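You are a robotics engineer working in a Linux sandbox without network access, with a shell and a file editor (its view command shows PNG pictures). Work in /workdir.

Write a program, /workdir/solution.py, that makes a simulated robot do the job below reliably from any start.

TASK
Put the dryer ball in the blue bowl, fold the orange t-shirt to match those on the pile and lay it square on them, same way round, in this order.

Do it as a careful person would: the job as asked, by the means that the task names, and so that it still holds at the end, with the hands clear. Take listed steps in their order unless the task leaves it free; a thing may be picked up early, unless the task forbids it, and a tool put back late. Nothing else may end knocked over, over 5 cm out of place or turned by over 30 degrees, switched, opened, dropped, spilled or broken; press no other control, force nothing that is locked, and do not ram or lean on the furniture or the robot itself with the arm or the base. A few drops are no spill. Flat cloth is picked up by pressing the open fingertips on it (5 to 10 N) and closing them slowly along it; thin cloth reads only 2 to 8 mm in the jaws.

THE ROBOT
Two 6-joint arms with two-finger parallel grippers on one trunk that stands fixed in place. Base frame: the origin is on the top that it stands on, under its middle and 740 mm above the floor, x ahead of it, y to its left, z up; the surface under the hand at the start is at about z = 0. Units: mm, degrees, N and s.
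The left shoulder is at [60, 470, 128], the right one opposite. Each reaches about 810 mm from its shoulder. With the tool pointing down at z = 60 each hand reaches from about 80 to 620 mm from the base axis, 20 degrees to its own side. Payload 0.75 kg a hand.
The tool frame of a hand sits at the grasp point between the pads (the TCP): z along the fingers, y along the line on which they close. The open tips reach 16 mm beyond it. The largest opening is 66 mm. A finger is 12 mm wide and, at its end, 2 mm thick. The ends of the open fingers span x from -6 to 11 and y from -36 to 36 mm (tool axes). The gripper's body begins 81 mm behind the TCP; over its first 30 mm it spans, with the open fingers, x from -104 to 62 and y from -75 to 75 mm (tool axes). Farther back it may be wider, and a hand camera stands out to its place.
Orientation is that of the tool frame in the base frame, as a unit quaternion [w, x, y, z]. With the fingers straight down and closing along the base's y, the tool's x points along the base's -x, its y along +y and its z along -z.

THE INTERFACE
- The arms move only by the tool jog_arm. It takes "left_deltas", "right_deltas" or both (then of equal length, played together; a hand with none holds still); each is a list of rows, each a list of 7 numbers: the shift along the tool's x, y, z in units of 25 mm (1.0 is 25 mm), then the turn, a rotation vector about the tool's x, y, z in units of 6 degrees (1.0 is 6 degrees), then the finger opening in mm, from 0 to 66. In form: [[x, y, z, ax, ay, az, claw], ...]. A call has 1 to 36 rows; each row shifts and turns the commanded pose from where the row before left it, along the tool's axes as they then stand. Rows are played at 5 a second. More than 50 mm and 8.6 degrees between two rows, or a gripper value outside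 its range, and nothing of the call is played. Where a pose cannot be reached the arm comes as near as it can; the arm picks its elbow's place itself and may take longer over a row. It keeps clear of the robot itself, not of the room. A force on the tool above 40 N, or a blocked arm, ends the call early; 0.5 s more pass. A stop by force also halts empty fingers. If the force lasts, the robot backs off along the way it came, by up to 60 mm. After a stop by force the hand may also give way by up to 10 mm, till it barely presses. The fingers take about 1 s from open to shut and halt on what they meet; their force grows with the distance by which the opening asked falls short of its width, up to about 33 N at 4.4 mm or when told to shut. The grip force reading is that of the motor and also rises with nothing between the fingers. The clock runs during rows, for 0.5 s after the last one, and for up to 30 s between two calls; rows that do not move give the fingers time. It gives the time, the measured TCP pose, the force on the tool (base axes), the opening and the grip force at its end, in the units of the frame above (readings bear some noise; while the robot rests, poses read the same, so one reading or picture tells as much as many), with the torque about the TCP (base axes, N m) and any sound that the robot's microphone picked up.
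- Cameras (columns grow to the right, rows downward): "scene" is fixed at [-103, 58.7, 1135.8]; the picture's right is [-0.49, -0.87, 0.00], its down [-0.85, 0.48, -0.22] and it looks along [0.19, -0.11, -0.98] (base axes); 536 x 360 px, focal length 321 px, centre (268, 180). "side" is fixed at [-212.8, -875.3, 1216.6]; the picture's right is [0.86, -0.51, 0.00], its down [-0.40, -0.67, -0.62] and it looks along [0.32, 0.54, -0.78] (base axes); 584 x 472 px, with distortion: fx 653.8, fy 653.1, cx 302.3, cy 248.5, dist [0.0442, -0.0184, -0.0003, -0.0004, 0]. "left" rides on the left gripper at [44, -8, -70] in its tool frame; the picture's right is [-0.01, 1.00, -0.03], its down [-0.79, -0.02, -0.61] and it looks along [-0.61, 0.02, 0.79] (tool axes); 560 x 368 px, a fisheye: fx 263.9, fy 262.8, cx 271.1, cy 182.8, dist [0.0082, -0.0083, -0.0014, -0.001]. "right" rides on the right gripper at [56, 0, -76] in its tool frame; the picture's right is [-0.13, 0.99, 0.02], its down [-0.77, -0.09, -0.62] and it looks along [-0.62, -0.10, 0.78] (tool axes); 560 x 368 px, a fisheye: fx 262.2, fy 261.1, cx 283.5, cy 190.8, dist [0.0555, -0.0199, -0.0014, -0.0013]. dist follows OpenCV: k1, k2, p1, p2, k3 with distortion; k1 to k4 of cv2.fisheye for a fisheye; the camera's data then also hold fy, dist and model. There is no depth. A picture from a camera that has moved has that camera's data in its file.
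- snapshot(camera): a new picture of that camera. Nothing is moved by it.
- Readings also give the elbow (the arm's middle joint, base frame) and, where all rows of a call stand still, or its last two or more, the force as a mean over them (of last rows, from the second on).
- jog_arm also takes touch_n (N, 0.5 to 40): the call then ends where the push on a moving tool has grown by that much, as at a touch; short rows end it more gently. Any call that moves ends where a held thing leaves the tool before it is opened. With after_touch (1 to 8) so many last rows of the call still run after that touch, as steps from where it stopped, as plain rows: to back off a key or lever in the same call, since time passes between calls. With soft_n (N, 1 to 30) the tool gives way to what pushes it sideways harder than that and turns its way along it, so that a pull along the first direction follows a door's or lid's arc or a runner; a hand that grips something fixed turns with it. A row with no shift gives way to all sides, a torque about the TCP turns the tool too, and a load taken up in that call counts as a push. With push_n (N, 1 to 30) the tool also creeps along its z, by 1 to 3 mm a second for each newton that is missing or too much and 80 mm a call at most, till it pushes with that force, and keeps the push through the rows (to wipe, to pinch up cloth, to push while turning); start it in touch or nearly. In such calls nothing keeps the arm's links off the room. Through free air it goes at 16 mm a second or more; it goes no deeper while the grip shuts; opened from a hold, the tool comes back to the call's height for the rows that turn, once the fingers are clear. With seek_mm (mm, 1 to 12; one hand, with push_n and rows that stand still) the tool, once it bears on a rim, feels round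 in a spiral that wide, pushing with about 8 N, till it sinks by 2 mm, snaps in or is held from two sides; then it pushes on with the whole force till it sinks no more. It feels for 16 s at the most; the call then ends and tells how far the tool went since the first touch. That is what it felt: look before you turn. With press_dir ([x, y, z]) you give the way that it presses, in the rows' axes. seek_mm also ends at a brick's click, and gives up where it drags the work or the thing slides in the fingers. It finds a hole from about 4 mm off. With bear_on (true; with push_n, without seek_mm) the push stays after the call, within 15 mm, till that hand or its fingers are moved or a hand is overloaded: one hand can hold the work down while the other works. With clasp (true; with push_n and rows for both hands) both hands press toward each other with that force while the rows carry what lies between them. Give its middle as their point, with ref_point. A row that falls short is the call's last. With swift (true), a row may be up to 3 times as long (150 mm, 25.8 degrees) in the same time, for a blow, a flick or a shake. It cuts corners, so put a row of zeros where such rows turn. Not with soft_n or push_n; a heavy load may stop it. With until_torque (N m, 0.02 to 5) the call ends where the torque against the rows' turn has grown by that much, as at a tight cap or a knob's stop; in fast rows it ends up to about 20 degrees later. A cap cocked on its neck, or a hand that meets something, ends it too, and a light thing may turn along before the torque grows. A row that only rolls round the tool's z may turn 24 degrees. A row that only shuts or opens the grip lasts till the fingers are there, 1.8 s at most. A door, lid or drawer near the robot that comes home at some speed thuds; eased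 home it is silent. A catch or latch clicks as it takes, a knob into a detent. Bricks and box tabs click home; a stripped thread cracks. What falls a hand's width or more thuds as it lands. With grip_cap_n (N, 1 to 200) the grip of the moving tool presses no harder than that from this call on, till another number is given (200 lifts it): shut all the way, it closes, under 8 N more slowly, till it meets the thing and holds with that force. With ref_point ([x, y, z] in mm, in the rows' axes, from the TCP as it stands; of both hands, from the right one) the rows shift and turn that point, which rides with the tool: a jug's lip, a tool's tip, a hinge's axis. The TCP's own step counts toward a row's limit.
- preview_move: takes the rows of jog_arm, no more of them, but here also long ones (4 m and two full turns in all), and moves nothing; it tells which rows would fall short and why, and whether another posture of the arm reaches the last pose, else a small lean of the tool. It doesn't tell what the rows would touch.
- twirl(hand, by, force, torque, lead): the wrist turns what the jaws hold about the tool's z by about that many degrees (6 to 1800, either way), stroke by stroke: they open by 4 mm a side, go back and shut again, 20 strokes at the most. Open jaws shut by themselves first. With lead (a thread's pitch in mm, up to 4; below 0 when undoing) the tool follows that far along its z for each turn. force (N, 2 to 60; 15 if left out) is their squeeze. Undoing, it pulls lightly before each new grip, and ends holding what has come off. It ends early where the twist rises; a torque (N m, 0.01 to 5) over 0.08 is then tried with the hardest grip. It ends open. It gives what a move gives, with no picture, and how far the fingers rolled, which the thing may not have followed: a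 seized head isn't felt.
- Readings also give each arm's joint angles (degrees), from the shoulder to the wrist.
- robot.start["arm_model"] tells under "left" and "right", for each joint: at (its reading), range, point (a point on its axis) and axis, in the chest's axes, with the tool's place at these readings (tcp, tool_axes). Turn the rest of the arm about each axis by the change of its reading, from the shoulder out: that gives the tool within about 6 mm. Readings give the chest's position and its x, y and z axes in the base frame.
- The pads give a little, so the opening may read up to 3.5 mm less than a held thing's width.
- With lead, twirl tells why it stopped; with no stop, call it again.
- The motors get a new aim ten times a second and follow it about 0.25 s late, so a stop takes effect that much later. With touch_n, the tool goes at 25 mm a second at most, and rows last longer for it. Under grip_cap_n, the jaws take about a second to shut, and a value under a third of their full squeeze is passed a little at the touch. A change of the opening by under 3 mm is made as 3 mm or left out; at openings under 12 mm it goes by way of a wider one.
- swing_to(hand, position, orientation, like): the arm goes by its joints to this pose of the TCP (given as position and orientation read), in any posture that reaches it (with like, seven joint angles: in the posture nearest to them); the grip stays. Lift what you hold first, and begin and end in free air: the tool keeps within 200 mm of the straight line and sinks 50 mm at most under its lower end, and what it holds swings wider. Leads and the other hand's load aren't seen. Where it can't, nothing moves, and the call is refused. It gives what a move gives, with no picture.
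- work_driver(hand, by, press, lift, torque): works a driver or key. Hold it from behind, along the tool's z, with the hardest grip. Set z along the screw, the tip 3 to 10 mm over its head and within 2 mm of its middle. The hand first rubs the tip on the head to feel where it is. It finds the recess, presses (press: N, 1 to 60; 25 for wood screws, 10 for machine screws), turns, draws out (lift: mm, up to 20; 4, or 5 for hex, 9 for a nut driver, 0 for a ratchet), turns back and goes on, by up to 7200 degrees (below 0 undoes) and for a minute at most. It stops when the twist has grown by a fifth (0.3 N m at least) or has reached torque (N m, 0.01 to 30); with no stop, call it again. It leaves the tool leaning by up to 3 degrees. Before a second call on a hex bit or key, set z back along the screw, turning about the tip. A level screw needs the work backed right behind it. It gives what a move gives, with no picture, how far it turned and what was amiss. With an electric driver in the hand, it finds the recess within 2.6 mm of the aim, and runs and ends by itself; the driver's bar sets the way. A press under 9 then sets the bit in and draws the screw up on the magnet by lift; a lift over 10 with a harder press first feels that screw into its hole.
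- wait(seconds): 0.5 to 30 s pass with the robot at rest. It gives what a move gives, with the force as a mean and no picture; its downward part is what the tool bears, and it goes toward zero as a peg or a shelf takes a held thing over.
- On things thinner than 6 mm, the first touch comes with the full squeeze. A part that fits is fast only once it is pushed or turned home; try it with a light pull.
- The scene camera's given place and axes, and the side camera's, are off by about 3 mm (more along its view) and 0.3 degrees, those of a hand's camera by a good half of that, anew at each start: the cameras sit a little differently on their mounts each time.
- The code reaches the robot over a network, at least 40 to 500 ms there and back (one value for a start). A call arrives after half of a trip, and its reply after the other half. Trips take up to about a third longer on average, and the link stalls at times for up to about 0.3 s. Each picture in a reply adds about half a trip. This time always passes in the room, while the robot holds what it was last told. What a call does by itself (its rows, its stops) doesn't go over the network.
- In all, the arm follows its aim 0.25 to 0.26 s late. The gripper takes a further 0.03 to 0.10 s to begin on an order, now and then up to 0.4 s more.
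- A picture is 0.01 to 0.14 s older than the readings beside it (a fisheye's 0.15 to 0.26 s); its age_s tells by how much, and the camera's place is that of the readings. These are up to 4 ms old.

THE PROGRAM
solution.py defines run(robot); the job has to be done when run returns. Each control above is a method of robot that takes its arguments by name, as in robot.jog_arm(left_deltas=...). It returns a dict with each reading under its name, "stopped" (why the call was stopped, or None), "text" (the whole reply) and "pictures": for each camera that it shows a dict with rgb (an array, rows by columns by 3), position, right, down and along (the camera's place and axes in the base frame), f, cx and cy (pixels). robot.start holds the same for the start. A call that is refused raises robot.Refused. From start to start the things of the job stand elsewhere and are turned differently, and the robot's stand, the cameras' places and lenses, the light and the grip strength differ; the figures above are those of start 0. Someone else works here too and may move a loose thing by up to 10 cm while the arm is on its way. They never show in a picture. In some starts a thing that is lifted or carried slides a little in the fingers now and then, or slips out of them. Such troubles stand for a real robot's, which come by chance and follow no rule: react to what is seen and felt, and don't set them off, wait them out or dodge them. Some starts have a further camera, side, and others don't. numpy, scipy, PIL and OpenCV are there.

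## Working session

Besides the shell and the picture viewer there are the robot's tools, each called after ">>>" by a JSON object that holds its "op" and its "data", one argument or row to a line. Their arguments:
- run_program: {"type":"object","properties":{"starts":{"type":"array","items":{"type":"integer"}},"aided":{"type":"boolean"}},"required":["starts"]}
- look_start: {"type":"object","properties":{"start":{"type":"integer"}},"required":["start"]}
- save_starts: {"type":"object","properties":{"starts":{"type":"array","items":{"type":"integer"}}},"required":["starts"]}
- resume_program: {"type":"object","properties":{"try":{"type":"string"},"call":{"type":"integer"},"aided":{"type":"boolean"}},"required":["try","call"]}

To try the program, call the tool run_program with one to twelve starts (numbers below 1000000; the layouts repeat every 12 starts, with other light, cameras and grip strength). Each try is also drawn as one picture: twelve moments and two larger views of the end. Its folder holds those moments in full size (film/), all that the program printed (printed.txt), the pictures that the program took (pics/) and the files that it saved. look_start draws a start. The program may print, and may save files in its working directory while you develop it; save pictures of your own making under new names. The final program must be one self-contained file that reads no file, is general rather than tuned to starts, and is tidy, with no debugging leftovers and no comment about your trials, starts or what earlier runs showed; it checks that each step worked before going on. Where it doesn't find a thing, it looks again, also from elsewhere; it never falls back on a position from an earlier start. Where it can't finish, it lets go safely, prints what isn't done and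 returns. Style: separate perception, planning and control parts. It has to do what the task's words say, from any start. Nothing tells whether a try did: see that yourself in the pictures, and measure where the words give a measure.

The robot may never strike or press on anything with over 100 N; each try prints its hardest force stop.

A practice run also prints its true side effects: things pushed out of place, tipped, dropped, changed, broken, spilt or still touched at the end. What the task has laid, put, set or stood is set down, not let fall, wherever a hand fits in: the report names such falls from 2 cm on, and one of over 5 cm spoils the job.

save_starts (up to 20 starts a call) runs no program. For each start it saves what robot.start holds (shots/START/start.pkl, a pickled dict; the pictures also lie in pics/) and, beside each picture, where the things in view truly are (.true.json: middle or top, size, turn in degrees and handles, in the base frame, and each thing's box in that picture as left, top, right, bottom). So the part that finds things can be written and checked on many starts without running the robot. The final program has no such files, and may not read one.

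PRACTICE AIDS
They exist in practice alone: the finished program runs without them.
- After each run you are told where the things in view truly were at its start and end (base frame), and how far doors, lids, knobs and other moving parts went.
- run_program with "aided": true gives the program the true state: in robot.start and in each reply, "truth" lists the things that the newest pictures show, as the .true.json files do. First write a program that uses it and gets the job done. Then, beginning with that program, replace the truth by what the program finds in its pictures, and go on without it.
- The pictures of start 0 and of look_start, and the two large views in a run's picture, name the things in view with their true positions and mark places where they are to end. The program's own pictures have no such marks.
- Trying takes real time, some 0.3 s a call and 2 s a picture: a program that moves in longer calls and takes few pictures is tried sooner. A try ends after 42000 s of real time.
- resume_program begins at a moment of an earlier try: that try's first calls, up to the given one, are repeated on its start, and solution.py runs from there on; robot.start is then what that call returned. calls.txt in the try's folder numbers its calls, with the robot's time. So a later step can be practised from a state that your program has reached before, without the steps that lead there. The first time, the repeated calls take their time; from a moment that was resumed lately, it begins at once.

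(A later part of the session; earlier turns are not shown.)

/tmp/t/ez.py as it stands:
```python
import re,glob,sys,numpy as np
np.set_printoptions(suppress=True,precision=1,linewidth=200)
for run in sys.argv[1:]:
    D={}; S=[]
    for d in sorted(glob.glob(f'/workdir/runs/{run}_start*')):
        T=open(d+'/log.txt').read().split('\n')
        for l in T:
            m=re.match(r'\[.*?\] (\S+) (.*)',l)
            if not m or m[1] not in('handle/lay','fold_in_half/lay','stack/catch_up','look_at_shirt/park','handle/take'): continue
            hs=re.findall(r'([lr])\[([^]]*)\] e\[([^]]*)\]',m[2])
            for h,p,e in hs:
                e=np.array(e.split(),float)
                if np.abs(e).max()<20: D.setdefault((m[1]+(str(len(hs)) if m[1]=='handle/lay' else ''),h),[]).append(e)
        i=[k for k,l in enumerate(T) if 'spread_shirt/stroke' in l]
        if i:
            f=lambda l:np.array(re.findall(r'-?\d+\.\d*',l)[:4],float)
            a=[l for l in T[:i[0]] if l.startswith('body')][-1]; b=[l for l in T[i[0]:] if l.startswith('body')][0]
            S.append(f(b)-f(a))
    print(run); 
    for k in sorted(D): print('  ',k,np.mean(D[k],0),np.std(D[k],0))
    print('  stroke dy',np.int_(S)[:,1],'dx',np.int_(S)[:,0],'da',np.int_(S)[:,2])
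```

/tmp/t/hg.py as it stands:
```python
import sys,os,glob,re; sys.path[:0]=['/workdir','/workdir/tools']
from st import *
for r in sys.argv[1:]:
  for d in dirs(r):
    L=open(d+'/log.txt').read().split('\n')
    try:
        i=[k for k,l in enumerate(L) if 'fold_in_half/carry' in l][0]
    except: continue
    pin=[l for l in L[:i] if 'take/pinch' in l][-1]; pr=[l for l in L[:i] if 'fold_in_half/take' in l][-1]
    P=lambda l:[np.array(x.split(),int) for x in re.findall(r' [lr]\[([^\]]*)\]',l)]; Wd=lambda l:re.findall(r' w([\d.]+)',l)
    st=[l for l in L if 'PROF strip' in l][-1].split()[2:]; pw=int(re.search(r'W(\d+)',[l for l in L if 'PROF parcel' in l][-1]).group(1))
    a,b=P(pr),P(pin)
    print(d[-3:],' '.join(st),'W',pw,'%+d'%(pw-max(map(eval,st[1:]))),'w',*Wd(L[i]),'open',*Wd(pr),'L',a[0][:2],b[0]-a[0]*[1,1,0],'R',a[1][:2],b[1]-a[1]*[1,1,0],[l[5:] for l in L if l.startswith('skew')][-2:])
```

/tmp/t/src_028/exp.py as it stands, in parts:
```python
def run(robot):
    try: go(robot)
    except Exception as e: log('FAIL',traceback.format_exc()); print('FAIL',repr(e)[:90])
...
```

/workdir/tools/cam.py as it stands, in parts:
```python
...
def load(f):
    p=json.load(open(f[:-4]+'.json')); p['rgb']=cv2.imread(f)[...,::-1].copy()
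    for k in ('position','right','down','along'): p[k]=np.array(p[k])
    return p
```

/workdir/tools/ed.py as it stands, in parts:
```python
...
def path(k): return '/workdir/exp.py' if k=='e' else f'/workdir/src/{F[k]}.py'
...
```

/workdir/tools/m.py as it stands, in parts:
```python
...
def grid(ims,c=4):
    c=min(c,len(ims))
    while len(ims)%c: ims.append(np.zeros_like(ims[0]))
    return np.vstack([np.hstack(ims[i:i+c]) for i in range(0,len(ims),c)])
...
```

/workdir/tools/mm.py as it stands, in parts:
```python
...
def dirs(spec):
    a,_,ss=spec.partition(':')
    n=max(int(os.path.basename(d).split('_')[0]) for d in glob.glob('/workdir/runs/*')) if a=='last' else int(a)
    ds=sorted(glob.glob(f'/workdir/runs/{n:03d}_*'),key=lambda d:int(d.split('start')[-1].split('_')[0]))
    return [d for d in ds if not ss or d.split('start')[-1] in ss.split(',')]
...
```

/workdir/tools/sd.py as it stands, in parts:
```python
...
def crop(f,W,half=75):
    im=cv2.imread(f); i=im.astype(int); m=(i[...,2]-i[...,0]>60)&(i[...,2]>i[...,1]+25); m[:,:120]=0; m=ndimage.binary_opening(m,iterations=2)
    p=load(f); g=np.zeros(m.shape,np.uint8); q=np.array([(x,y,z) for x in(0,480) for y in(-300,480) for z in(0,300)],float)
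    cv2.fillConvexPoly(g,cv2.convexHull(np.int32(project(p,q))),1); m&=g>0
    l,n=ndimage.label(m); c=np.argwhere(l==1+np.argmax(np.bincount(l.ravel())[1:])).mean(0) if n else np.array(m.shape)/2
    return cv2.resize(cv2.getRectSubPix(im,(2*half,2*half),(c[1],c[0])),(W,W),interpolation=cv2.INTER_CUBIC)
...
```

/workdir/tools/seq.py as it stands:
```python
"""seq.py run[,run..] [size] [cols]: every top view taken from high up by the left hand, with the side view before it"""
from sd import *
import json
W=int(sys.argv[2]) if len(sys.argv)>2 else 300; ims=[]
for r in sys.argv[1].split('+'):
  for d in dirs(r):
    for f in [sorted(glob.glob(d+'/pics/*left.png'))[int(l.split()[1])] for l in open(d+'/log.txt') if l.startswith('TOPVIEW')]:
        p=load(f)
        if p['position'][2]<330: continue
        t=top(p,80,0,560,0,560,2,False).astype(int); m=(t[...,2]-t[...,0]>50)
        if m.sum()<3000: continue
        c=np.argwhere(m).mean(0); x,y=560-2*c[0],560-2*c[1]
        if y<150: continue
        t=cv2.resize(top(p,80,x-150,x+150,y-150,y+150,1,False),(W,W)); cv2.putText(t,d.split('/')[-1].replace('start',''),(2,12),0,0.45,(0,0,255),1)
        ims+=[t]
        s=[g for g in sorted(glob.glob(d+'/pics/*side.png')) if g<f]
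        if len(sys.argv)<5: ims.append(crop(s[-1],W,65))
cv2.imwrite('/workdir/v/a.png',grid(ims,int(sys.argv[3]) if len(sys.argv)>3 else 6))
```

```bash
cd /workdir; cp -r src /tmp/t/src_043; grep -l "Not done" runs/043_*/printed.txt; grep -h "Not done" runs/043_*/printed.txt; tools/ev 043 2>&1 | cut -c1-220; python /tmp/t/ez.py 043 | cut -c1-200; cd tools; rm -f ../v/a.png v/a.png; python seq.py 043 300 6 1; ls -la ../v/a.png v/a.png 2>/dev/null
```

```text
300 NOTE bowl [-13 -1];shift -0;shift -96;shift -96;shift -3;
301 NOTE bowl [ 9 -5];shift 0;shift -38;shift -38;shift -2;
302 NOTE bowl [-6 -8];shift 0;shift -69;NOTE drag [ 1 -23] 14;shift -90;shift -90;shift 1;
303 NOTE bowl [-1 7 ];shift -5;shift -36;shift -36;shift -5;
304 NOTE bowl [-10 -12];shift 0;NOTE drag [ 1 -22] 14;shift -38;shift -38;shift -1;
305 NOTE bowl [ 9 -5];shift -0;shift -28;shift -28;shift -2;
306 NOTE bowl [ 4 -2];shift -0;shift -90;shift -90;shift -2;
307 NOTE bowl [-3 5];shift -0;NOTE drag [ 2 -36] 14;shift -97;shift -97;shift -3;
308 NOTE bowl [-10 2];shift -0;shift -76;shift -76;shift -0;
309 NOTE bowl [ 1 -0];shift -0;shift -0;
310 NOTE bowl [-7 -3 ];shift -0;shift 0;
311 NOTE bowl [-9 4];SETBACK a move was cut short (stopped in row 2 (right hand): the held thing left the tool;;shift -0;shift -71;shift -71;shift -6;
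043
   ('fold_in_half/lay', 'l') [-1.6  1.2  0.8] [1.  1.2 2.8]
   ('fold_in_half/lay', 'r') [-2.4 -1.3  1.2] [1.4 0.8 2. ]
   ('handle/lay1', 'l') [0.9 2.2 1.5] [1.8 1.8 4. ]
   ('handle/lay1', 'r') [ 0.2 -2.2  2.6] [1.7 1.6 3.6]
   ('handle/lay2', 'l') [ 1.  -1.2  5.2] [1.4 1.6 2.4]
   ('handle/lay2', 'r') [1.1 0.7 4.9] [1.3 1.6 1.9]
   ('handle/take', 'l') [ 0.2 -0.   5.3] [1.4 1.3 2.2]
   ('handle/take', 'r') [-0.2 -0.1  5.3] [1.2 1.4 1.8]
   ('look_at_shirt/park', 'l') [-3.1 -0.8 -1.2] [2.1 1.2 2.7]
   ('look_at_shirt/park', 'r') [-3.5  0.8 -1.4] [2.  1.6 2.1]
   ('stack/catch_up', 'l') [-1.2 -4.2  1.6] [2.4 2.2 2.3]
   ('stack/catch_up', 'r') [ 1.6 -0.8 -6.9] [5.3 2.  5.9]
  stroke dy [  1   0   5   8 -11   7   2  -5  -7   4   0   4] dx [-1 -2 -3 -4 -1 -4 -2 -2 -3 -2 -2 -1] da [ 0  0 -1 -1  2 -1  0  1  1 -1  1 -1]
-rw-r--r-- 1 agent agent 1370501 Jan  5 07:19 ../v/a.png
```

View /workdir/v/a.png

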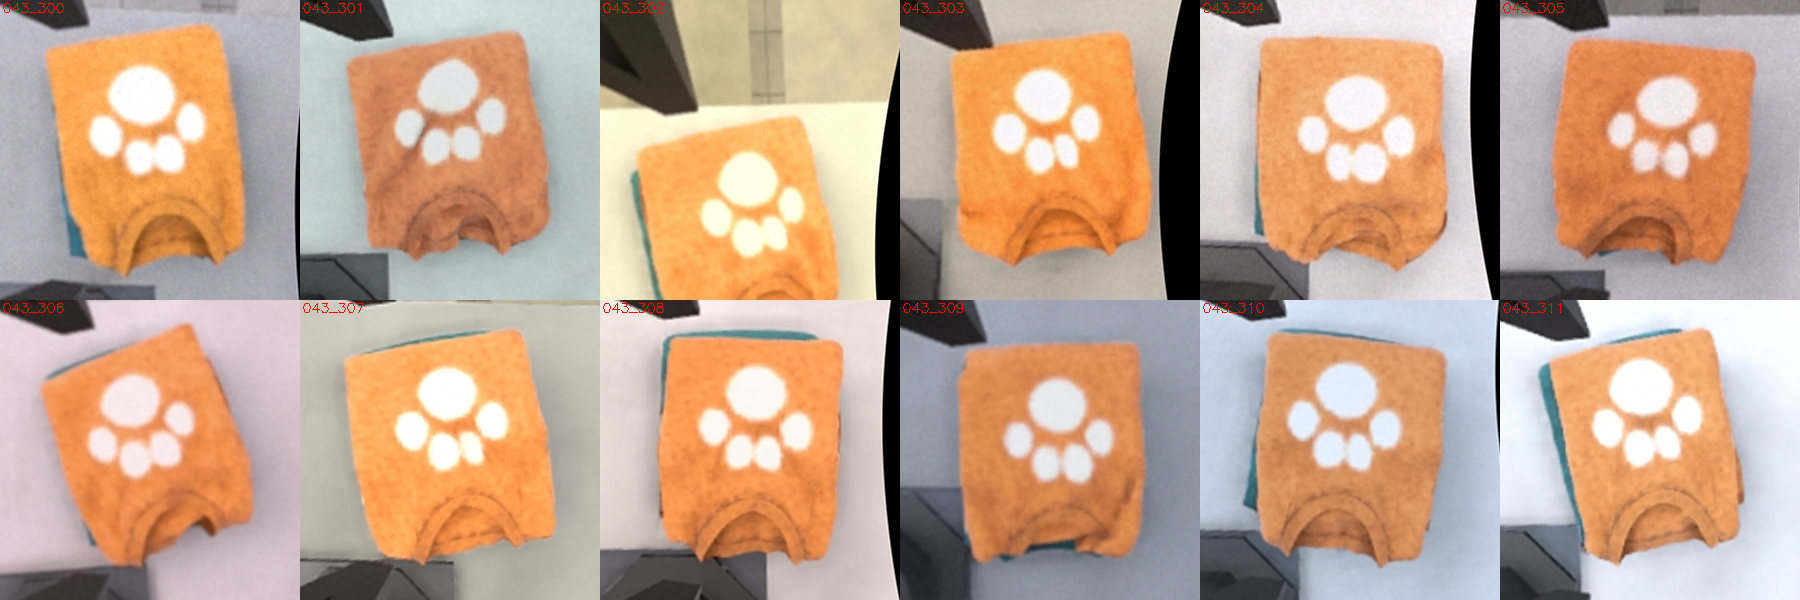

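```bash
cd /workdir; tools/pr 043 2>&1 | cut -c1-260 | head -40
```

```text
300 strip 77+80 83+84 83+88 parcel L246 W177 final L240 W194 a6 [-8 1]
301 strip 67+76 89+82 92+81 parcel L230 W180 final L221 W188 a-1 [0 2]
302 strip 76+79 90+81 101+82 parcel L236 W183 final L221 W189 a-2 [ 0 -11]
303 strip 77+78 91+88 95+93 parcel L239 W193 final L236 W204 a-3 [ 0 -7]
304 strip 64+81 85+76 86+85 parcel L244 W175 final L232 W189 a2 [-3 -6]
305 strip 70+81 90+83 92+83 parcel L236 W182 final L224 W205 a-3 [0 2]
306 strip 73+79 82+84 86+86 parcel L230 W172 final L221 W186 a4 [-4 -2]
307 strip 74+83 91+84 94+91 parcel L235 W184 final L228 W197 a-1 [-11 0]
308 strip 76+83 85+84 91+84 parcel L236 W176 final L228 W183 a-2 [-14 -2]
309 strip 76+73 88+87 88+91 parcel L243 W187 final L217 W186 a0 [ 6 -4]
310 strip 75+78 84+85 83+94 parcel L237 W176 final L229 W187 a4 [-8 -7]
311 strip 69+78 80+81 81+82 parcel L232 W168 final L229 W180 a-4 [-10 -4]
```

```bash
cd /workdir/tools; cat hf.py; cat hg.py; cat st.py | head -30; ls ../runs/043_start309 ../runs/043_start309/pics | tr '\n' ' '
```

```text
"""hf.py run:starts[+run:starts]: strip, lifted hem (left, right cam), release side view, parcel, plough views"""
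from st import *
from sd import crop
ims=[]; W=250
for r in sys.argv[1].split('+'):
  for d in dirs(r):
    fs=sorted(glob.glob(d+'/pics/*.png')); cam=[f.split('_')[-1][:-4] for f in fs]
    i=[k for k in range(len(fs)-7) if cam[k:k+7]==['scene','left','right','scene','left','right','side']][-1]
    T=lambda f:cv2.resize(top(load(f),10,40,520,-240,240,1,False),(W,W),interpolation=cv2.INTER_AREA)
    R=lambda f:cv2.resize(cv2.imread(f)[:,96:464],(W,W),interpolation=cv2.INTER_AREA)
    t=T(fs[i-1]); cv2.putText(t,d.split('start')[-1],(2,12),0,0.45,(0,0,255),1)
    j=[k for k in range(i+7,len(fs)-4) if cam[k:k+4]==['scene','left','right','scene']][0]
    ims+=[t,T(fs[i+3]),crop(fs[i+6],W,85),cv2.resize(top(load(fs[i+7]),14,170,470,-170,130,1,False),(W,W)),R(fs[j+1]),R(fs[j+2])]
cv2.imwrite('/workdir/v/a.png',grid(ims,6))
"""hg.py run:starts[+..]: hem before the half fold (top view from left cam), lifted hem from both hand cams"""
from st import *
ims=[]; W=300
for r in sys.argv[1].split('+'):
  for d in dirs(r):
    fs=sorted(glob.glob(d+'/pics/*.png')); cam=[f.split('_')[-1][:-4] for f in fs]
    i=[k for k in range(len(fs)-7) if cam[k:k+7]==['scene','left','right','scene','left','right','side']][-1]
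    R=lambda f:cv2.resize(cv2.imread(f)[:330,70:490],(380,W),interpolation=cv2.INTER_AREA)
    t=R(fs[i+1]); cv2.putText(t,d.split('start')[-1],(2,12),0,0.45,(0,0,255),1)
    ims+=[t,R(fs[i+2]),R(fs[i+4]),R(fs[i+5])]
cv2.imwrite('/workdir/v/a.png',grid(ims,4))
"""st.py run[:starts] [slice] [mm/px] [cols] [y0,y1]: top views; one scene picture after each side picture (i.e. after each handling)"""
from mm import *
def scenes(d):
    fs=[f for f in sorted(glob.glob(d+'/pics/*.png')) if not os.path.basename(f).startswith('000')]
    out=[];want=False
    for f in fs:
        if f.endswith('side.png'): want=True
        elif f.endswith('scene.png') and want: out.append(f); want=False
    return out
if __name__=='__main__':
    sl=sys.argv[2] if len(sys.argv)>2 else ':'; k=float(sys.argv[3]) if len(sys.argv)>3 else 2.8
    y0,y1=eval(sys.argv[5]) if len(sys.argv)>5 else (-310,480)
    rows=[]
    for d in dirs(sys.argv[1]):
        fs=eval(f'scenes(d)[{sl}]'); r=[top(load(f),0,-40,520,y0,y1,k,False) for f in fs]
        for t,f in zip(r,fs): cv2.putText(t,d.split('start')[-1]+':'+os.path.basename(f)[:3],(2,12),0,0.45,(0,0,255),1)
        if r: rows.append(r)
    n=max(map(len,rows)); c=int(sys.argv[4]) if len(sys.argv)>4 else n
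    cv2.imwrite('/workdir/v/a.png',grid(sum([r+[r[0]*0]*(n-len(r)) for r in rows],[]),c))
../runs/043_start309: calls.txt film film.png log.txt pics printed.txt solution.py st  ../runs/043_start309/pics: 000_left.json 000_left.png 000_right.json 000_right.png 000_scene.json 000_scene.png 000_side.json 000_side.png 003_scene.json 003_scene.png 004_scene.json 004_scene.png 005_scene.json 005_scene.png 006_scene.json 006_scene.png 007_scene.json 007_scene.png 033_scene.json 033_scene.png 034_scene.json 034_scene.png 035_scene.json 035_scene.png 036_scene.json 036_scene.png 037_scene.json 037_scene.png 039_right.json 039_right.png 041_scene.json 041_scene.png 044_left.json 044_left.png 055_scene.json 055_scene.png 058_right.json 058_right.png 063_scene.json 063_scene.png 073_scene.json 073_scene.png 074_scene.json 074_scene.png 075_scene.json 075_scene.png 076_scene.json 076_scene.png 077_scene.json 077_scene.png 078_scene.json 078_scene.png 080_scene.json 080_scene.png 081_left.json 081_left.png 082_right.json 082_right.png 088_side.json 088_side.png 093_scene.json 093_scene.png 094_scene.json 094_scene.png 096_scene.json 096_scene.png 097_left.json 097_left.png 098_right.json 098_right.png 104_side.json 104_side.png 109_scene.json 109_scene.png 118_scene.json 118_scene.png 119_scene.json 119_scene.png 120_scene.json 120_scene.png 122_scene.json 122_scene.png 123_left.json 123_left.png 129_side.json 129_side.png 133_scene.json 133_scene.png 134_scene.json 134_scene.png 136_scene.json 136_scene.png 137_left.json 137_left.png 142_side.json 142_side.png 147_scene.json 147_scene.png 148_scene.json 148_scene.png 149_scene.json 149_scene.png 151_scene.json 151_scene.png 152_right.json 152_right.png 157_side.json 157_side.png 162_scene.json 162_scene.png 163_scene.json 163_scene.png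 165_scene.json 165_scene.png 166_right.json 166_right.png 171_side.json 171_side.png 176_scene.json 176_scene.png 177_scene.json 177_scene.png 178_scene.json 178_scene.png 179_scene.json 179_scene.png 181_scene.json 181_scene.png 182_left.json 182_left.png 183_right.json 183_right.png 188_scene.json 188_scene.png 189_left.json 189_left.png 190_right.json 190_right.png 192_side.json 192_side.png 196_scene.json 196_scene.png 197_scene.json 197_scene.png 198_scene.json 198_scene.png 199_scene.json 199_scene.png 200_scene.json 200_scene.png 202_scene.json 202_scene.png 203_left.json 203_left.png 204_right.json 204_right.png 208_scene.json 208_scene.png 212_side.json 212_side.png 222_scene.json 222_scene.png 223_scene.json 223_scene.png 224_side.json 224_side.png 226_left.json 226_left.png 228_scene.json 228_scene.png 
```

```bash
cd /workdir/tools; cat sd.py | head -30; cat > /tmp/t/v1.py <<'E'
import sys; sys.path.insert(0,'/workdir/tools')
from st import *
from sd import crop
ims=[];W=300
for d in dirs(sys.argv[1]):
    fs=sorted(glob.glob(d+'/pics/*.png')); cam=[f.split('_')[-1][:-4] for f in fs]
    i=[k for k in range(len(fs)-7) if cam[k:k+7]==['scene','left','right','scene','left','right','side']][-1]
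    j=[k for k in range(i+7,len(fs)-4) if cam[k:k+4]==['scene','left','right','scene']][0]
    sides=[f for f in fs[j:] if f.endswith('side.png')]
    t=cv2.resize(top(load(fs[i+7]),14,170,470,-170,130,1,False),(W,W)); cv2.putText(t,d.split('start')[-1],(2,12),0,0.45,(0,0,255),1)
    R=lambda f:cv2.resize(cv2.imread(f)[:,96:464],(W,W),interpolation=cv2.INTER_AREA)
    lf=[f for f in fs if f.endswith('left.png')][-1]
    ims+=[t,R(fs[j+1]),R(fs[j+2]),crop(sides[0],W,85),crop(sides[1],W,85),R(lf)]
cv2.imwrite('/workdir/v/a.png',grid(ims,6))
E
rm -f ../v/a.png; python /tmp/t/v1.py 043:302,309,301,306
```

```text
"""sd.py run[:starts] indices [size] [cols]: side-camera pictures cropped round the shirt"""
from mm import *
from scipy import ndimage
def crop(f,W,half=75):
    im=cv2.imread(f); i=im.astype(int); m=(i[...,2]-i[...,0]>60)&(i[...,2]>i[...,1]+25); m[:,:120]=0; m=ndimage.binary_opening(m,iterations=2)
    p=load(f); g=np.zeros(m.shape,np.uint8); q=np.array([(x,y,z) for x in(0,480) for y in(-300,480) for z in(0,300)],float)
    cv2.fillConvexPoly(g,cv2.convexHull(np.int32(project(p,q))),1); m&=g>0
    l,n=ndimage.label(m); c=np.argwhere(l==1+np.argmax(np.bincount(l.ravel())[1:])).mean(0) if n else np.array(m.shape)/2
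    return cv2.resize(cv2.getRectSubPix(im,(2*half,2*half),(c[1],c[0])),(W,W),interpolation=cv2.INTER_CUBIC)
if __name__=='__main__':
    W=int(sys.argv[3]) if len(sys.argv)>3 else 270; ims=[]
    for d in dirs(sys.argv[1]):
        fs=sorted(glob.glob(d+'/pics/*side.png'))
        for i in sys.argv[2].split(','):
            if not -len(fs)<=int(i)<len(fs): ims.append(np.zeros((W,W,3),np.uint8)); continue
            f=fs[int(i)]; t=crop(f,W,int(sys.argv[5]) if len(sys.argv)>5 else 75); cv2.putText(t,d.split('start')[-1]+':'+os.path.basename(f)[:3],(2,12),0,0.45,(0,0,255),1); ims.append(t)
    cv2.imwrite('/workdir/v/a.png',grid(ims,int(sys.argv[4]) if len(sys.argv)>4 else 6))
```

View /workdir/v/a.png

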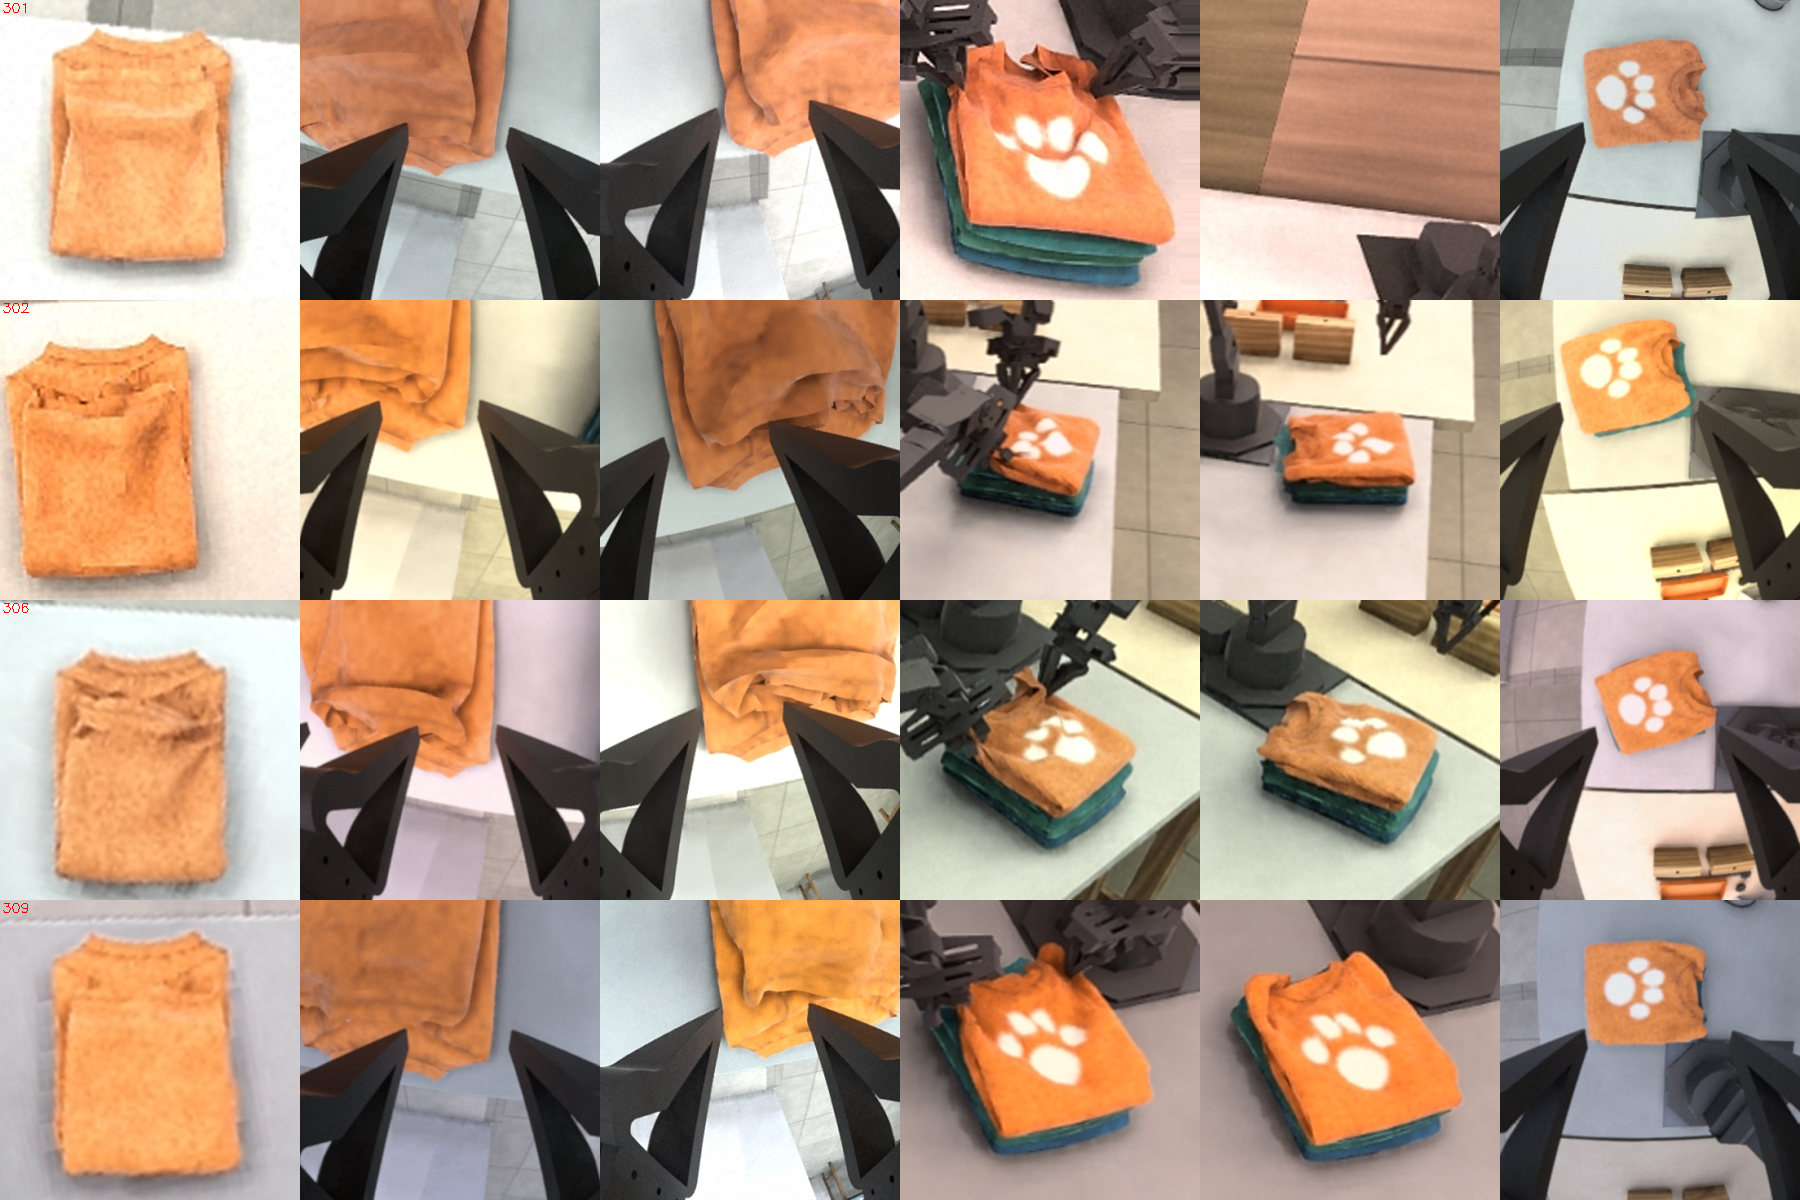

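```bash
cd /workdir; grep -n 'hang = ' /tmp/t/src_0*/5_task.py; diff /tmp/t/src_039/3_planning.py src/3_planning.py | head -120; head -c 600 runs/043_start309/log.txt; ls runs/043_start309/st | head; grep -c 'top edge' runs/043_start309/*.txt
```

```text
/tmp/t/src_033/5_task.py:231:        hang = min(parcel.frame.to_local(hem)[0] + parcel.length / 2, parcel.length - 42)
/tmp/t/src_033/5_task.py:289:        holds, hang = self.lift_parcel(parcel, hang)
/tmp/t/src_035/5_task.py:242:        hang = min(parcel.frame.to_local(hem)[0] + parcel.length / 2, parcel.length - 42)
/tmp/t/src_035/5_task.py:315:        holds, hang = self.lift_parcel(parcel, hang)
/tmp/t/src_036/5_task.py:249:        hang = min(parcel.frame.to_local(hem)[0] + parcel.length / 2, parcel.length - 42)
/tmp/t/src_036/5_task.py:317:        holds, hang = self.lift_parcel(parcel, hang)
/tmp/t/src_037/5_task.py:252:        hang = min(parcel.frame.to_local(hem)[0] + parcel.length / 2, parcel.length - 42)
/tmp/t/src_039/5_task.py:274:        hang = min(parcel.frame.to_local(hem)[0] + parcel.length / 2 + 3, parcel.length - 42)
/tmp/t/src_042/5_task.py:276:        hang = min(parcel.frame.to_local(hem)[0] + parcel.length / 2 + 3, parcel.length - 42)
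/tmp/t/src_043/5_task.py:358:            hang = parcel.length - HEM_SHORT - 15 - inset
10,11c10,11
< # How far the hanging parcel swings on to the left when it is carried to the pile.
< SWING = 20.0
---
> # How far the hanging parcel swings and turns on to the left when it is carried to the pile.
> SWING, TWIST = 18.0, 2.0
106c106
<     def clearance(self, points):
---
>     def clearance(self, points, *others):
108c108
<         return np.min([thing.distance(points) for thing in self.things], axis=0)
---
>         return np.min([thing.distance(points) for thing in (*self.things, *others)], axis=0)
113c113
<     def free_spot(self, shirt, *others):
---
>     def free_spot(self, *others):
115,117c115
<         free = np.minimum.reduce([self.clearance(GRID), -self.overhang(GRID) - 20, GRID[..., 0] - 60,
<                                   CELL * ndimage.distance_transform_edt(~shirt.mask),
<                                   *(thing.distance(GRID) for thing in others)])
---
>         free = np.minimum.reduce([self.clearance(GRID, *others), -self.overhang(GRID) - 20, GRID[..., 0] - 60])
156a155,171
> def ball_turn(hand, ball, shirt, room):
>     """A turn for taking the ball that leaves both fingers room beside it."""
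>     outward = reach_bearing(hand, ball.centre)
>     rolls = np.arange(-90, 91, 5)
>     fingers = np.array([Frame(ball.centre, outward + roll).to_world(list(product((-15, 15), (-50, 50))))
>                         for roll in rolls])
>     merits = np.minimum(room.clearance(fingers, shirt).min(axis=1), 20) - 0.05 * np.abs(rolls)
>     yaw = outward + rolls[np.argmax(merits)]
>     # The hand leans away from the pile and from its own arm's foot where they are near.
>     toward_pile = np.sign(heading(yaw) @ (room.pile.frame.origin - ball.centre))
>     turn = (swung(np.interp(reach(hand, ball.centre), (120, 200), (-20, 0)), outward)
>             * tool(yaw, toward_pile * np.interp(room.pile.distance(ball.centre), (35, 60), (10, 0)), yaw))
>     if clears_trunk(hand, at_height(ball.centre - 10 * unit(ball.centre), 0), turn, WIDE_OPEN):
>         return turn
>     return standing_turn(hand, ball.centre, yaw + 90, opening=WIDE_OPEN)
> 
> 
261c276
<                          for along, inset in ((24, 40), (20, 12))]
---
>                          for along, inset in ((24, 36), (21, 15))]
265,267c280,282
< def setting_down(holds, room):
<     """Lay cloth that the hands are left with down the length of the folding place."""
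<     if max(hold.tip[2] for hold in holds.values()) < 50:
---
> def laying_back(handling, holds):
>     """Retrace a handling from where the hands have got to, unless the cloth is already down."""
>     if any(hand not in handling.paths or hold.tip[2] < 50 for hand, hold in holds.items()):
269,275c284,290
<     place = room.folding_place()
<     middle = np.mean([hold.tip for hold in holds.values()], axis=0)
<     height = max(middle[2], 300)
<     return {hand: [Waypoint(at_height(hold.tip, height))]
<             + [Waypoint(place.point(along, 0, z) + at_height(hold.tip - middle, 0))
<                for along, z in ((380, height), (300, 120), (150, 20))]
<             for hand, hold in holds.items()}
---
>     reached = np.argmin(sum(np.linalg.norm([step.tip - hold.tip for step in handling.paths[hand]], axis=1)
>                             for hand, hold in holds.items()))
>     paths = {}
>     for hand in holds:
>         taken = handling.grips[hand][-1]
>         paths[hand] = [*handling.paths[hand][reached::-1], taken._replace(tip=taken.tip + 14 * UP, speed=100)]
>     return paths
328c343
< def drawing_in(shirt, deeper, body):
---
> def drawing_in(shirt, deeper, body, fits):
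339c354
<             if clears_trunk(hand, *grips[hand][0][:3]):
---
>             if fits(hand, grips[hand][0]):
368,371c383,385
< def laying_back(handling):
<     """Undo the lifting of the parcel."""
<     return {hand: [handling.paths[hand][0], grip[-1]._replace(tip=grip[-1].tip + 14 * UP, speed=100)]
<             for hand, grip in handling.grips.items()}
---
> def fold_place(pile, parcel):
>     """A frame on the pile where the parcel's fold is aimed at."""
>     return Frame(pile.frame.origin, pile.frame.angle - TWIST).moved(parcel.length / 2 + 3, 2)
376c390,391
<     end = fold.point(-hang, 0, PILE_TOP + 24)
---
>     # A stretched arm sags as it draws back.
>     end = fold.point(-hang, 0, PILE_TOP + np.interp(reach(hand, fold.origin), (400, 700), (25, 31)))
390c405
<     fold, paths = pile.frame.moved(parcel.length / 2 + 6, 4), {}
---
>     fold, paths = fold_place(pile, parcel), {}
410c425
<     strokes = {}
---
>     strokes, diagonal = {}, parcel.frame.angle + 43
413c428
<         turn = tool(reach_bearing(hand, start))
---
>         turn = tool(yaw_closing_along(hand, start, diagonal, -30), -15 * side, diagonal)
434c449
<     fold = pile.frame.moved(parcel.length / 2 + 6, -52)
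---
>     fold = fold_place(pile, parcel).moved(0, -55)
[1 2s/2] get_bearings/swing_aside l[340 498 197] e[ -9 445 0] F[6 1 4] w66.0 L0 | r[ 295 -196 276] e[-1 -2 5] F[-1 0 -1] w66.0 L1
[2 4s/3] get_bearings/swing_aside l[340 498 197] e[ 0 -2 -1] F[7 0 3] w66.0 L0 | r[ 340 -499 198] e[ 44 -305 -73] F[6 0 3] w66.0 L0
found the pile Box(frame=F([202.1 268.8],2.2), length=np.float64(214.12165880013896), width=np.float64(178.01810433311704))
found the blue bowl Round(centre=array([ 237.8, -352. ]), radius=59.57339096069336)
found the table's edge F([457.8  12. ],1.5)
found the dryer ball Round(centre=array([ -5., 274.]), radius=np.float64(28.0))
[8 11s1.pkl
10.pkl
100.pkl
101.pkl
102.pkl
103.pkl
104.pkl
105.pkl
106.pkl
107.pkl
runs/043_start309/calls.txt:0
runs/043_start309/log.txt:0
runs/043_start309/printed.txt:0
```

```bash
cd /workdir; cat tools/lg; cat src/x_debug.py
```

```text
#!/bin/sh
# lg run_start [tail lines]
grep -v '^  File\|^    \|Traceback\|cal \|/park' /workdir/runs/$1/log.txt | tail -n ${2:-20} | cut -c1-${3:-180}
# ---------------- development only
import os,time,pickle,builtins,traceback
np.set_printoptions(suppress=True,precision=1,linewidth=200)
def log(*a):
    with open('log.txt','a') as f: builtins.print(*a,file=f)
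START=int(os.getcwd().split('start')[-1].split('_')[0]) if 'start' in os.getcwd() else 0
PICS={}
class Spy:
    def __init__(s,robot):
        s.r=robot; s.start=robot.start; s.Refused=robot.Refused; s.n=0; s.t0=time.time(); s.rig=None; s.truth=[]; s.ball=(0,0,0)
    def __getattr__(s,name):
        def call(**k):
            r=getattr(s.r,name)(**k); s.n+=1
            if name=='snapshot':
                s.truth=r.get('truth',[]); PICS.setdefault(k['camera'],[]).append(s.n)
                for t in s.truth:
                    if t['name'].startswith('orange') and k['camera']=='scene': log('   truth',s.n,np.int_(t['own_corners']).tolist(),'neck',t['neck'],'open',t['lies_open'],'top',t['top_z'],'box',np.int_(t['corners'])[:,:2].tolist())
                    if t['name']=='folded t-shirt' and k['camera']=='scene': log('   slab',s.n,*t['centre'],t['yaw'])
                    if t['name']=='dryer ball' and np.linalg.norm(np.subtract(t['centre'],s.ball))>1: s.ball=t['centre']; log('   true ball',t['centre'])
            elif 'time_s' in r and s.rig:
                who='/'.join([f.name for f in traceback.extract_stack()[:-1] if f.name not in('move','_play','travel')][-2:])
                out=[]
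                for h,a in s.rig.arms.items():
                    if h+'_deltas' in k or name!='jog_arm':
                        a.read(r); lean=np.degrees(np.arccos(min(1,-a.reading[1].as_matrix()[2,2])))
                        out.append(f"{h[0]}{np.int_(a.tip.round())} e{np.int_((a.tip-a.goal.tip).round())} F{np.int_(a.force.round())} w{a.width} L{lean:.0f}")
                log(' '.join(f"[{s.n} {r['time_s']:.0f}s/{time.time()-s.t0:.0f}] {who} {' | '.join(out)}".split()))
                extra=[l for l in r['text'].split('\n') if l and not l.startswith(('time_s','left_','right_','chest','left joints','right joints','stops so'))]
                if extra: log('   !!',extra)
            if s.rig:
                os.makedirs('st',exist_ok=True)
                pickle.dump({h:(a.command,a.opening,a.calibration.offsets,a.calibration.information,a.reading) for h,a in s.rig.arms.items()},open(f'st/{s.n}.pkl','wb'))
            return r
        return call
def resume(robot,tr,n):
    spy=Spy(robot); spy.n=n
    if 'left_position' not in spy.start: spy.start=spy.wait(seconds=0.5)
    rig=Rig(spy); spy.rig=rig
    for h,v in pickle.load(open(f'/workdir/runs/{tr}/st/{n}.pkl','rb')).items():
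        a=rig.arms[h]; a.command,a.opening,a.calibration.offsets,a.calibration.information=v[:4]
    job=Job(spy); job.rig=rig; job.arms=rig.arms; return job
RUN=int(os.path.basename(os.getcwd())[:3]) if os.path.basename(os.getcwd())[:3].isdigit() else 0

Frame.__repr__=lambda f:f'F({f.origin},{f.angle:.1f})'
def after(owner,name,fn):
    old=getattr(owner,name) if owner else globals()[name]
    def new(*a,**k):
        r=old(*a,**k); fn(r,*a); return r
    new.__code__=new.__code__.replace(co_name='move')
    if owner: setattr(owner,name,new)
    else: globals()[name]=new
JOB=[]
def _job(r,j,robot): robot.rig=j.rig; JOB.append(j)
after(Job,'__init__',_job)
def _sb(s,*a): Exception.__init__(s,*a); log('SETBACK',*a,[f.name for f in traceback.extract_stack()[-5:-1]])
Setback.__init__=_sb
after(Job,'free_hands',lambda r,j:log('NOTE free_hands',traceback.format_exc()[-300:].replace('\n',' ')))
after(Job,'search',lambda r,j,f,name,*a:log('found',name,r))
after(Job,'track_pile',lambda r,j:log('shift',r))
after(None,'has_moved',lambda r,p,c,*a:r and log('MOVED',c.__name__))
after(Job,'sight_bowl',lambda r,*a:log('NOTE bowl',r))
after(None,'shifting',lambda r,p,pl,z:log('NOTE drag',pl.origin-p.frame.origin,z))
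after(None,'ball_turn',lambda r,h,b,*a:log('   ball yaw',wrapped(yaw_of(r)-reach_bearing(h,b.centre))))
after(None,'fit_body',lambda r,*a:log('body',r))
after(None,'reach_beyond',lambda r,*a:log('   beyond',r))
_let=Rig.let_go
def _lg(s,h):
    who=traceback.extract_stack()[-2].name
    if who=='take': log('MISS')
    elif 'side' in s.robot.start['pictures']: s.picture('side')
    _let(s,h)
Rig.let_go=_lg
real_run=run
def run(robot):
    try: go(Spy(robot))
    except Exception as e: log('FAIL',traceback.format_exc()); print('FAIL',repr(e)[:90])
```

```bash
cd /workdir/tools; cat seq.py; cat ../exp.py; cat > /tmp/t/v2.py <<'E'
import sys,subprocess,cv2,numpy as np
ims=[]
for r in sys.argv[1:]:
    subprocess.run(['python','seq.py',r,'200','12','1'],cwd='/workdir/tools')
    im=cv2.imread('/workdir/v/a.png'); ims.append(np.pad(im,((0,0),(0,2400-im.shape[1]),(0,0))))
a=np.vstack([np.vstack([i[:,:1200],i[:,1200:]]) for i in ims])
cv2.imwrite('/workdir/v/a.png',a)
E
rm -f ../v/a.png; python /tmp/t/v2.py 037 039 042
```

```text
"""seq.py run[,run..] [size] [cols]: every top view taken from high up by the left hand, with the side view before it"""
from sd import *
import json
W=int(sys.argv[2]) if len(sys.argv)>2 else 300; ims=[]
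for r in sys.argv[1].split('+'):
  for d in dirs(r):
    for f in [sorted(glob.glob(d+'/pics/*left.png'))[int(l.split()[1])] for l in open(d+'/log.txt') if l.startswith('TOPVIEW')]:
        p=load(f)
        if p['position'][2]<330: continue
        t=top(p,80,0,560,0,560,2,False).astype(int); m=(t[...,2]-t[...,0]>50)
        if m.sum()<3000: continue
        c=np.argwhere(m).mean(0); x,y=560-2*c[0],560-2*c[1]
        if y<150: continue
        t=cv2.resize(top(p,80,x-150,x+150,y-150,y+150,1,False),(W,W)); cv2.putText(t,d.split('/')[-1].replace('start',''),(2,12),0,0.45,(0,0,255),1)
        ims+=[t]
        s=[g for g in sorted(glob.glob(d+'/pics/*side.png')) if g<f]
        if len(sys.argv)<5: ims.append(crop(s[-1],W,65))
cv2.imwrite('/workdir/v/a.png',grid(ims,int(sys.argv[3]) if len(sys.argv)>3 else 6))
def prof(name,sh,F,levels):
    log('PROF',name,*[f"{sh.extent(F.point(a,0),F.angle+90):.0f}+{sh.extent(F.point(a,0),F.angle-90):.0f}" for a in levels])
def final(j):
    rig=j.rig; pile=j.room.pile; rig.park(); rig.picture('side')
    rig.travel({'left':viewpoint('left',np.clip(pile.frame.origin,0,(330,400)))}); rig.picture('left'); log('TOPVIEW',len(PICS['left'])); f=j.locate_stacked_shirt()
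    prof(f'final L{f.length:.0f} W{f.width:.0f} a{f.frame.angle-pile.frame.angle:.0f} {np.int_(pile.frame.to_local(f.frame.origin))}',j.shirt,pile.frame,())
after(None,'drawing_in',lambda r,sh,d,b,f:prof('strip',sh,b.frame,(25,200,340)))
after(Job,'locate_parcel',lambda r,j:prof(f'parcel L{r.length:.0f} W{r.width:.0f}',j.shirt,r.frame,()))
def go(robot):
    real_run(robot); final(JOB[0])
```

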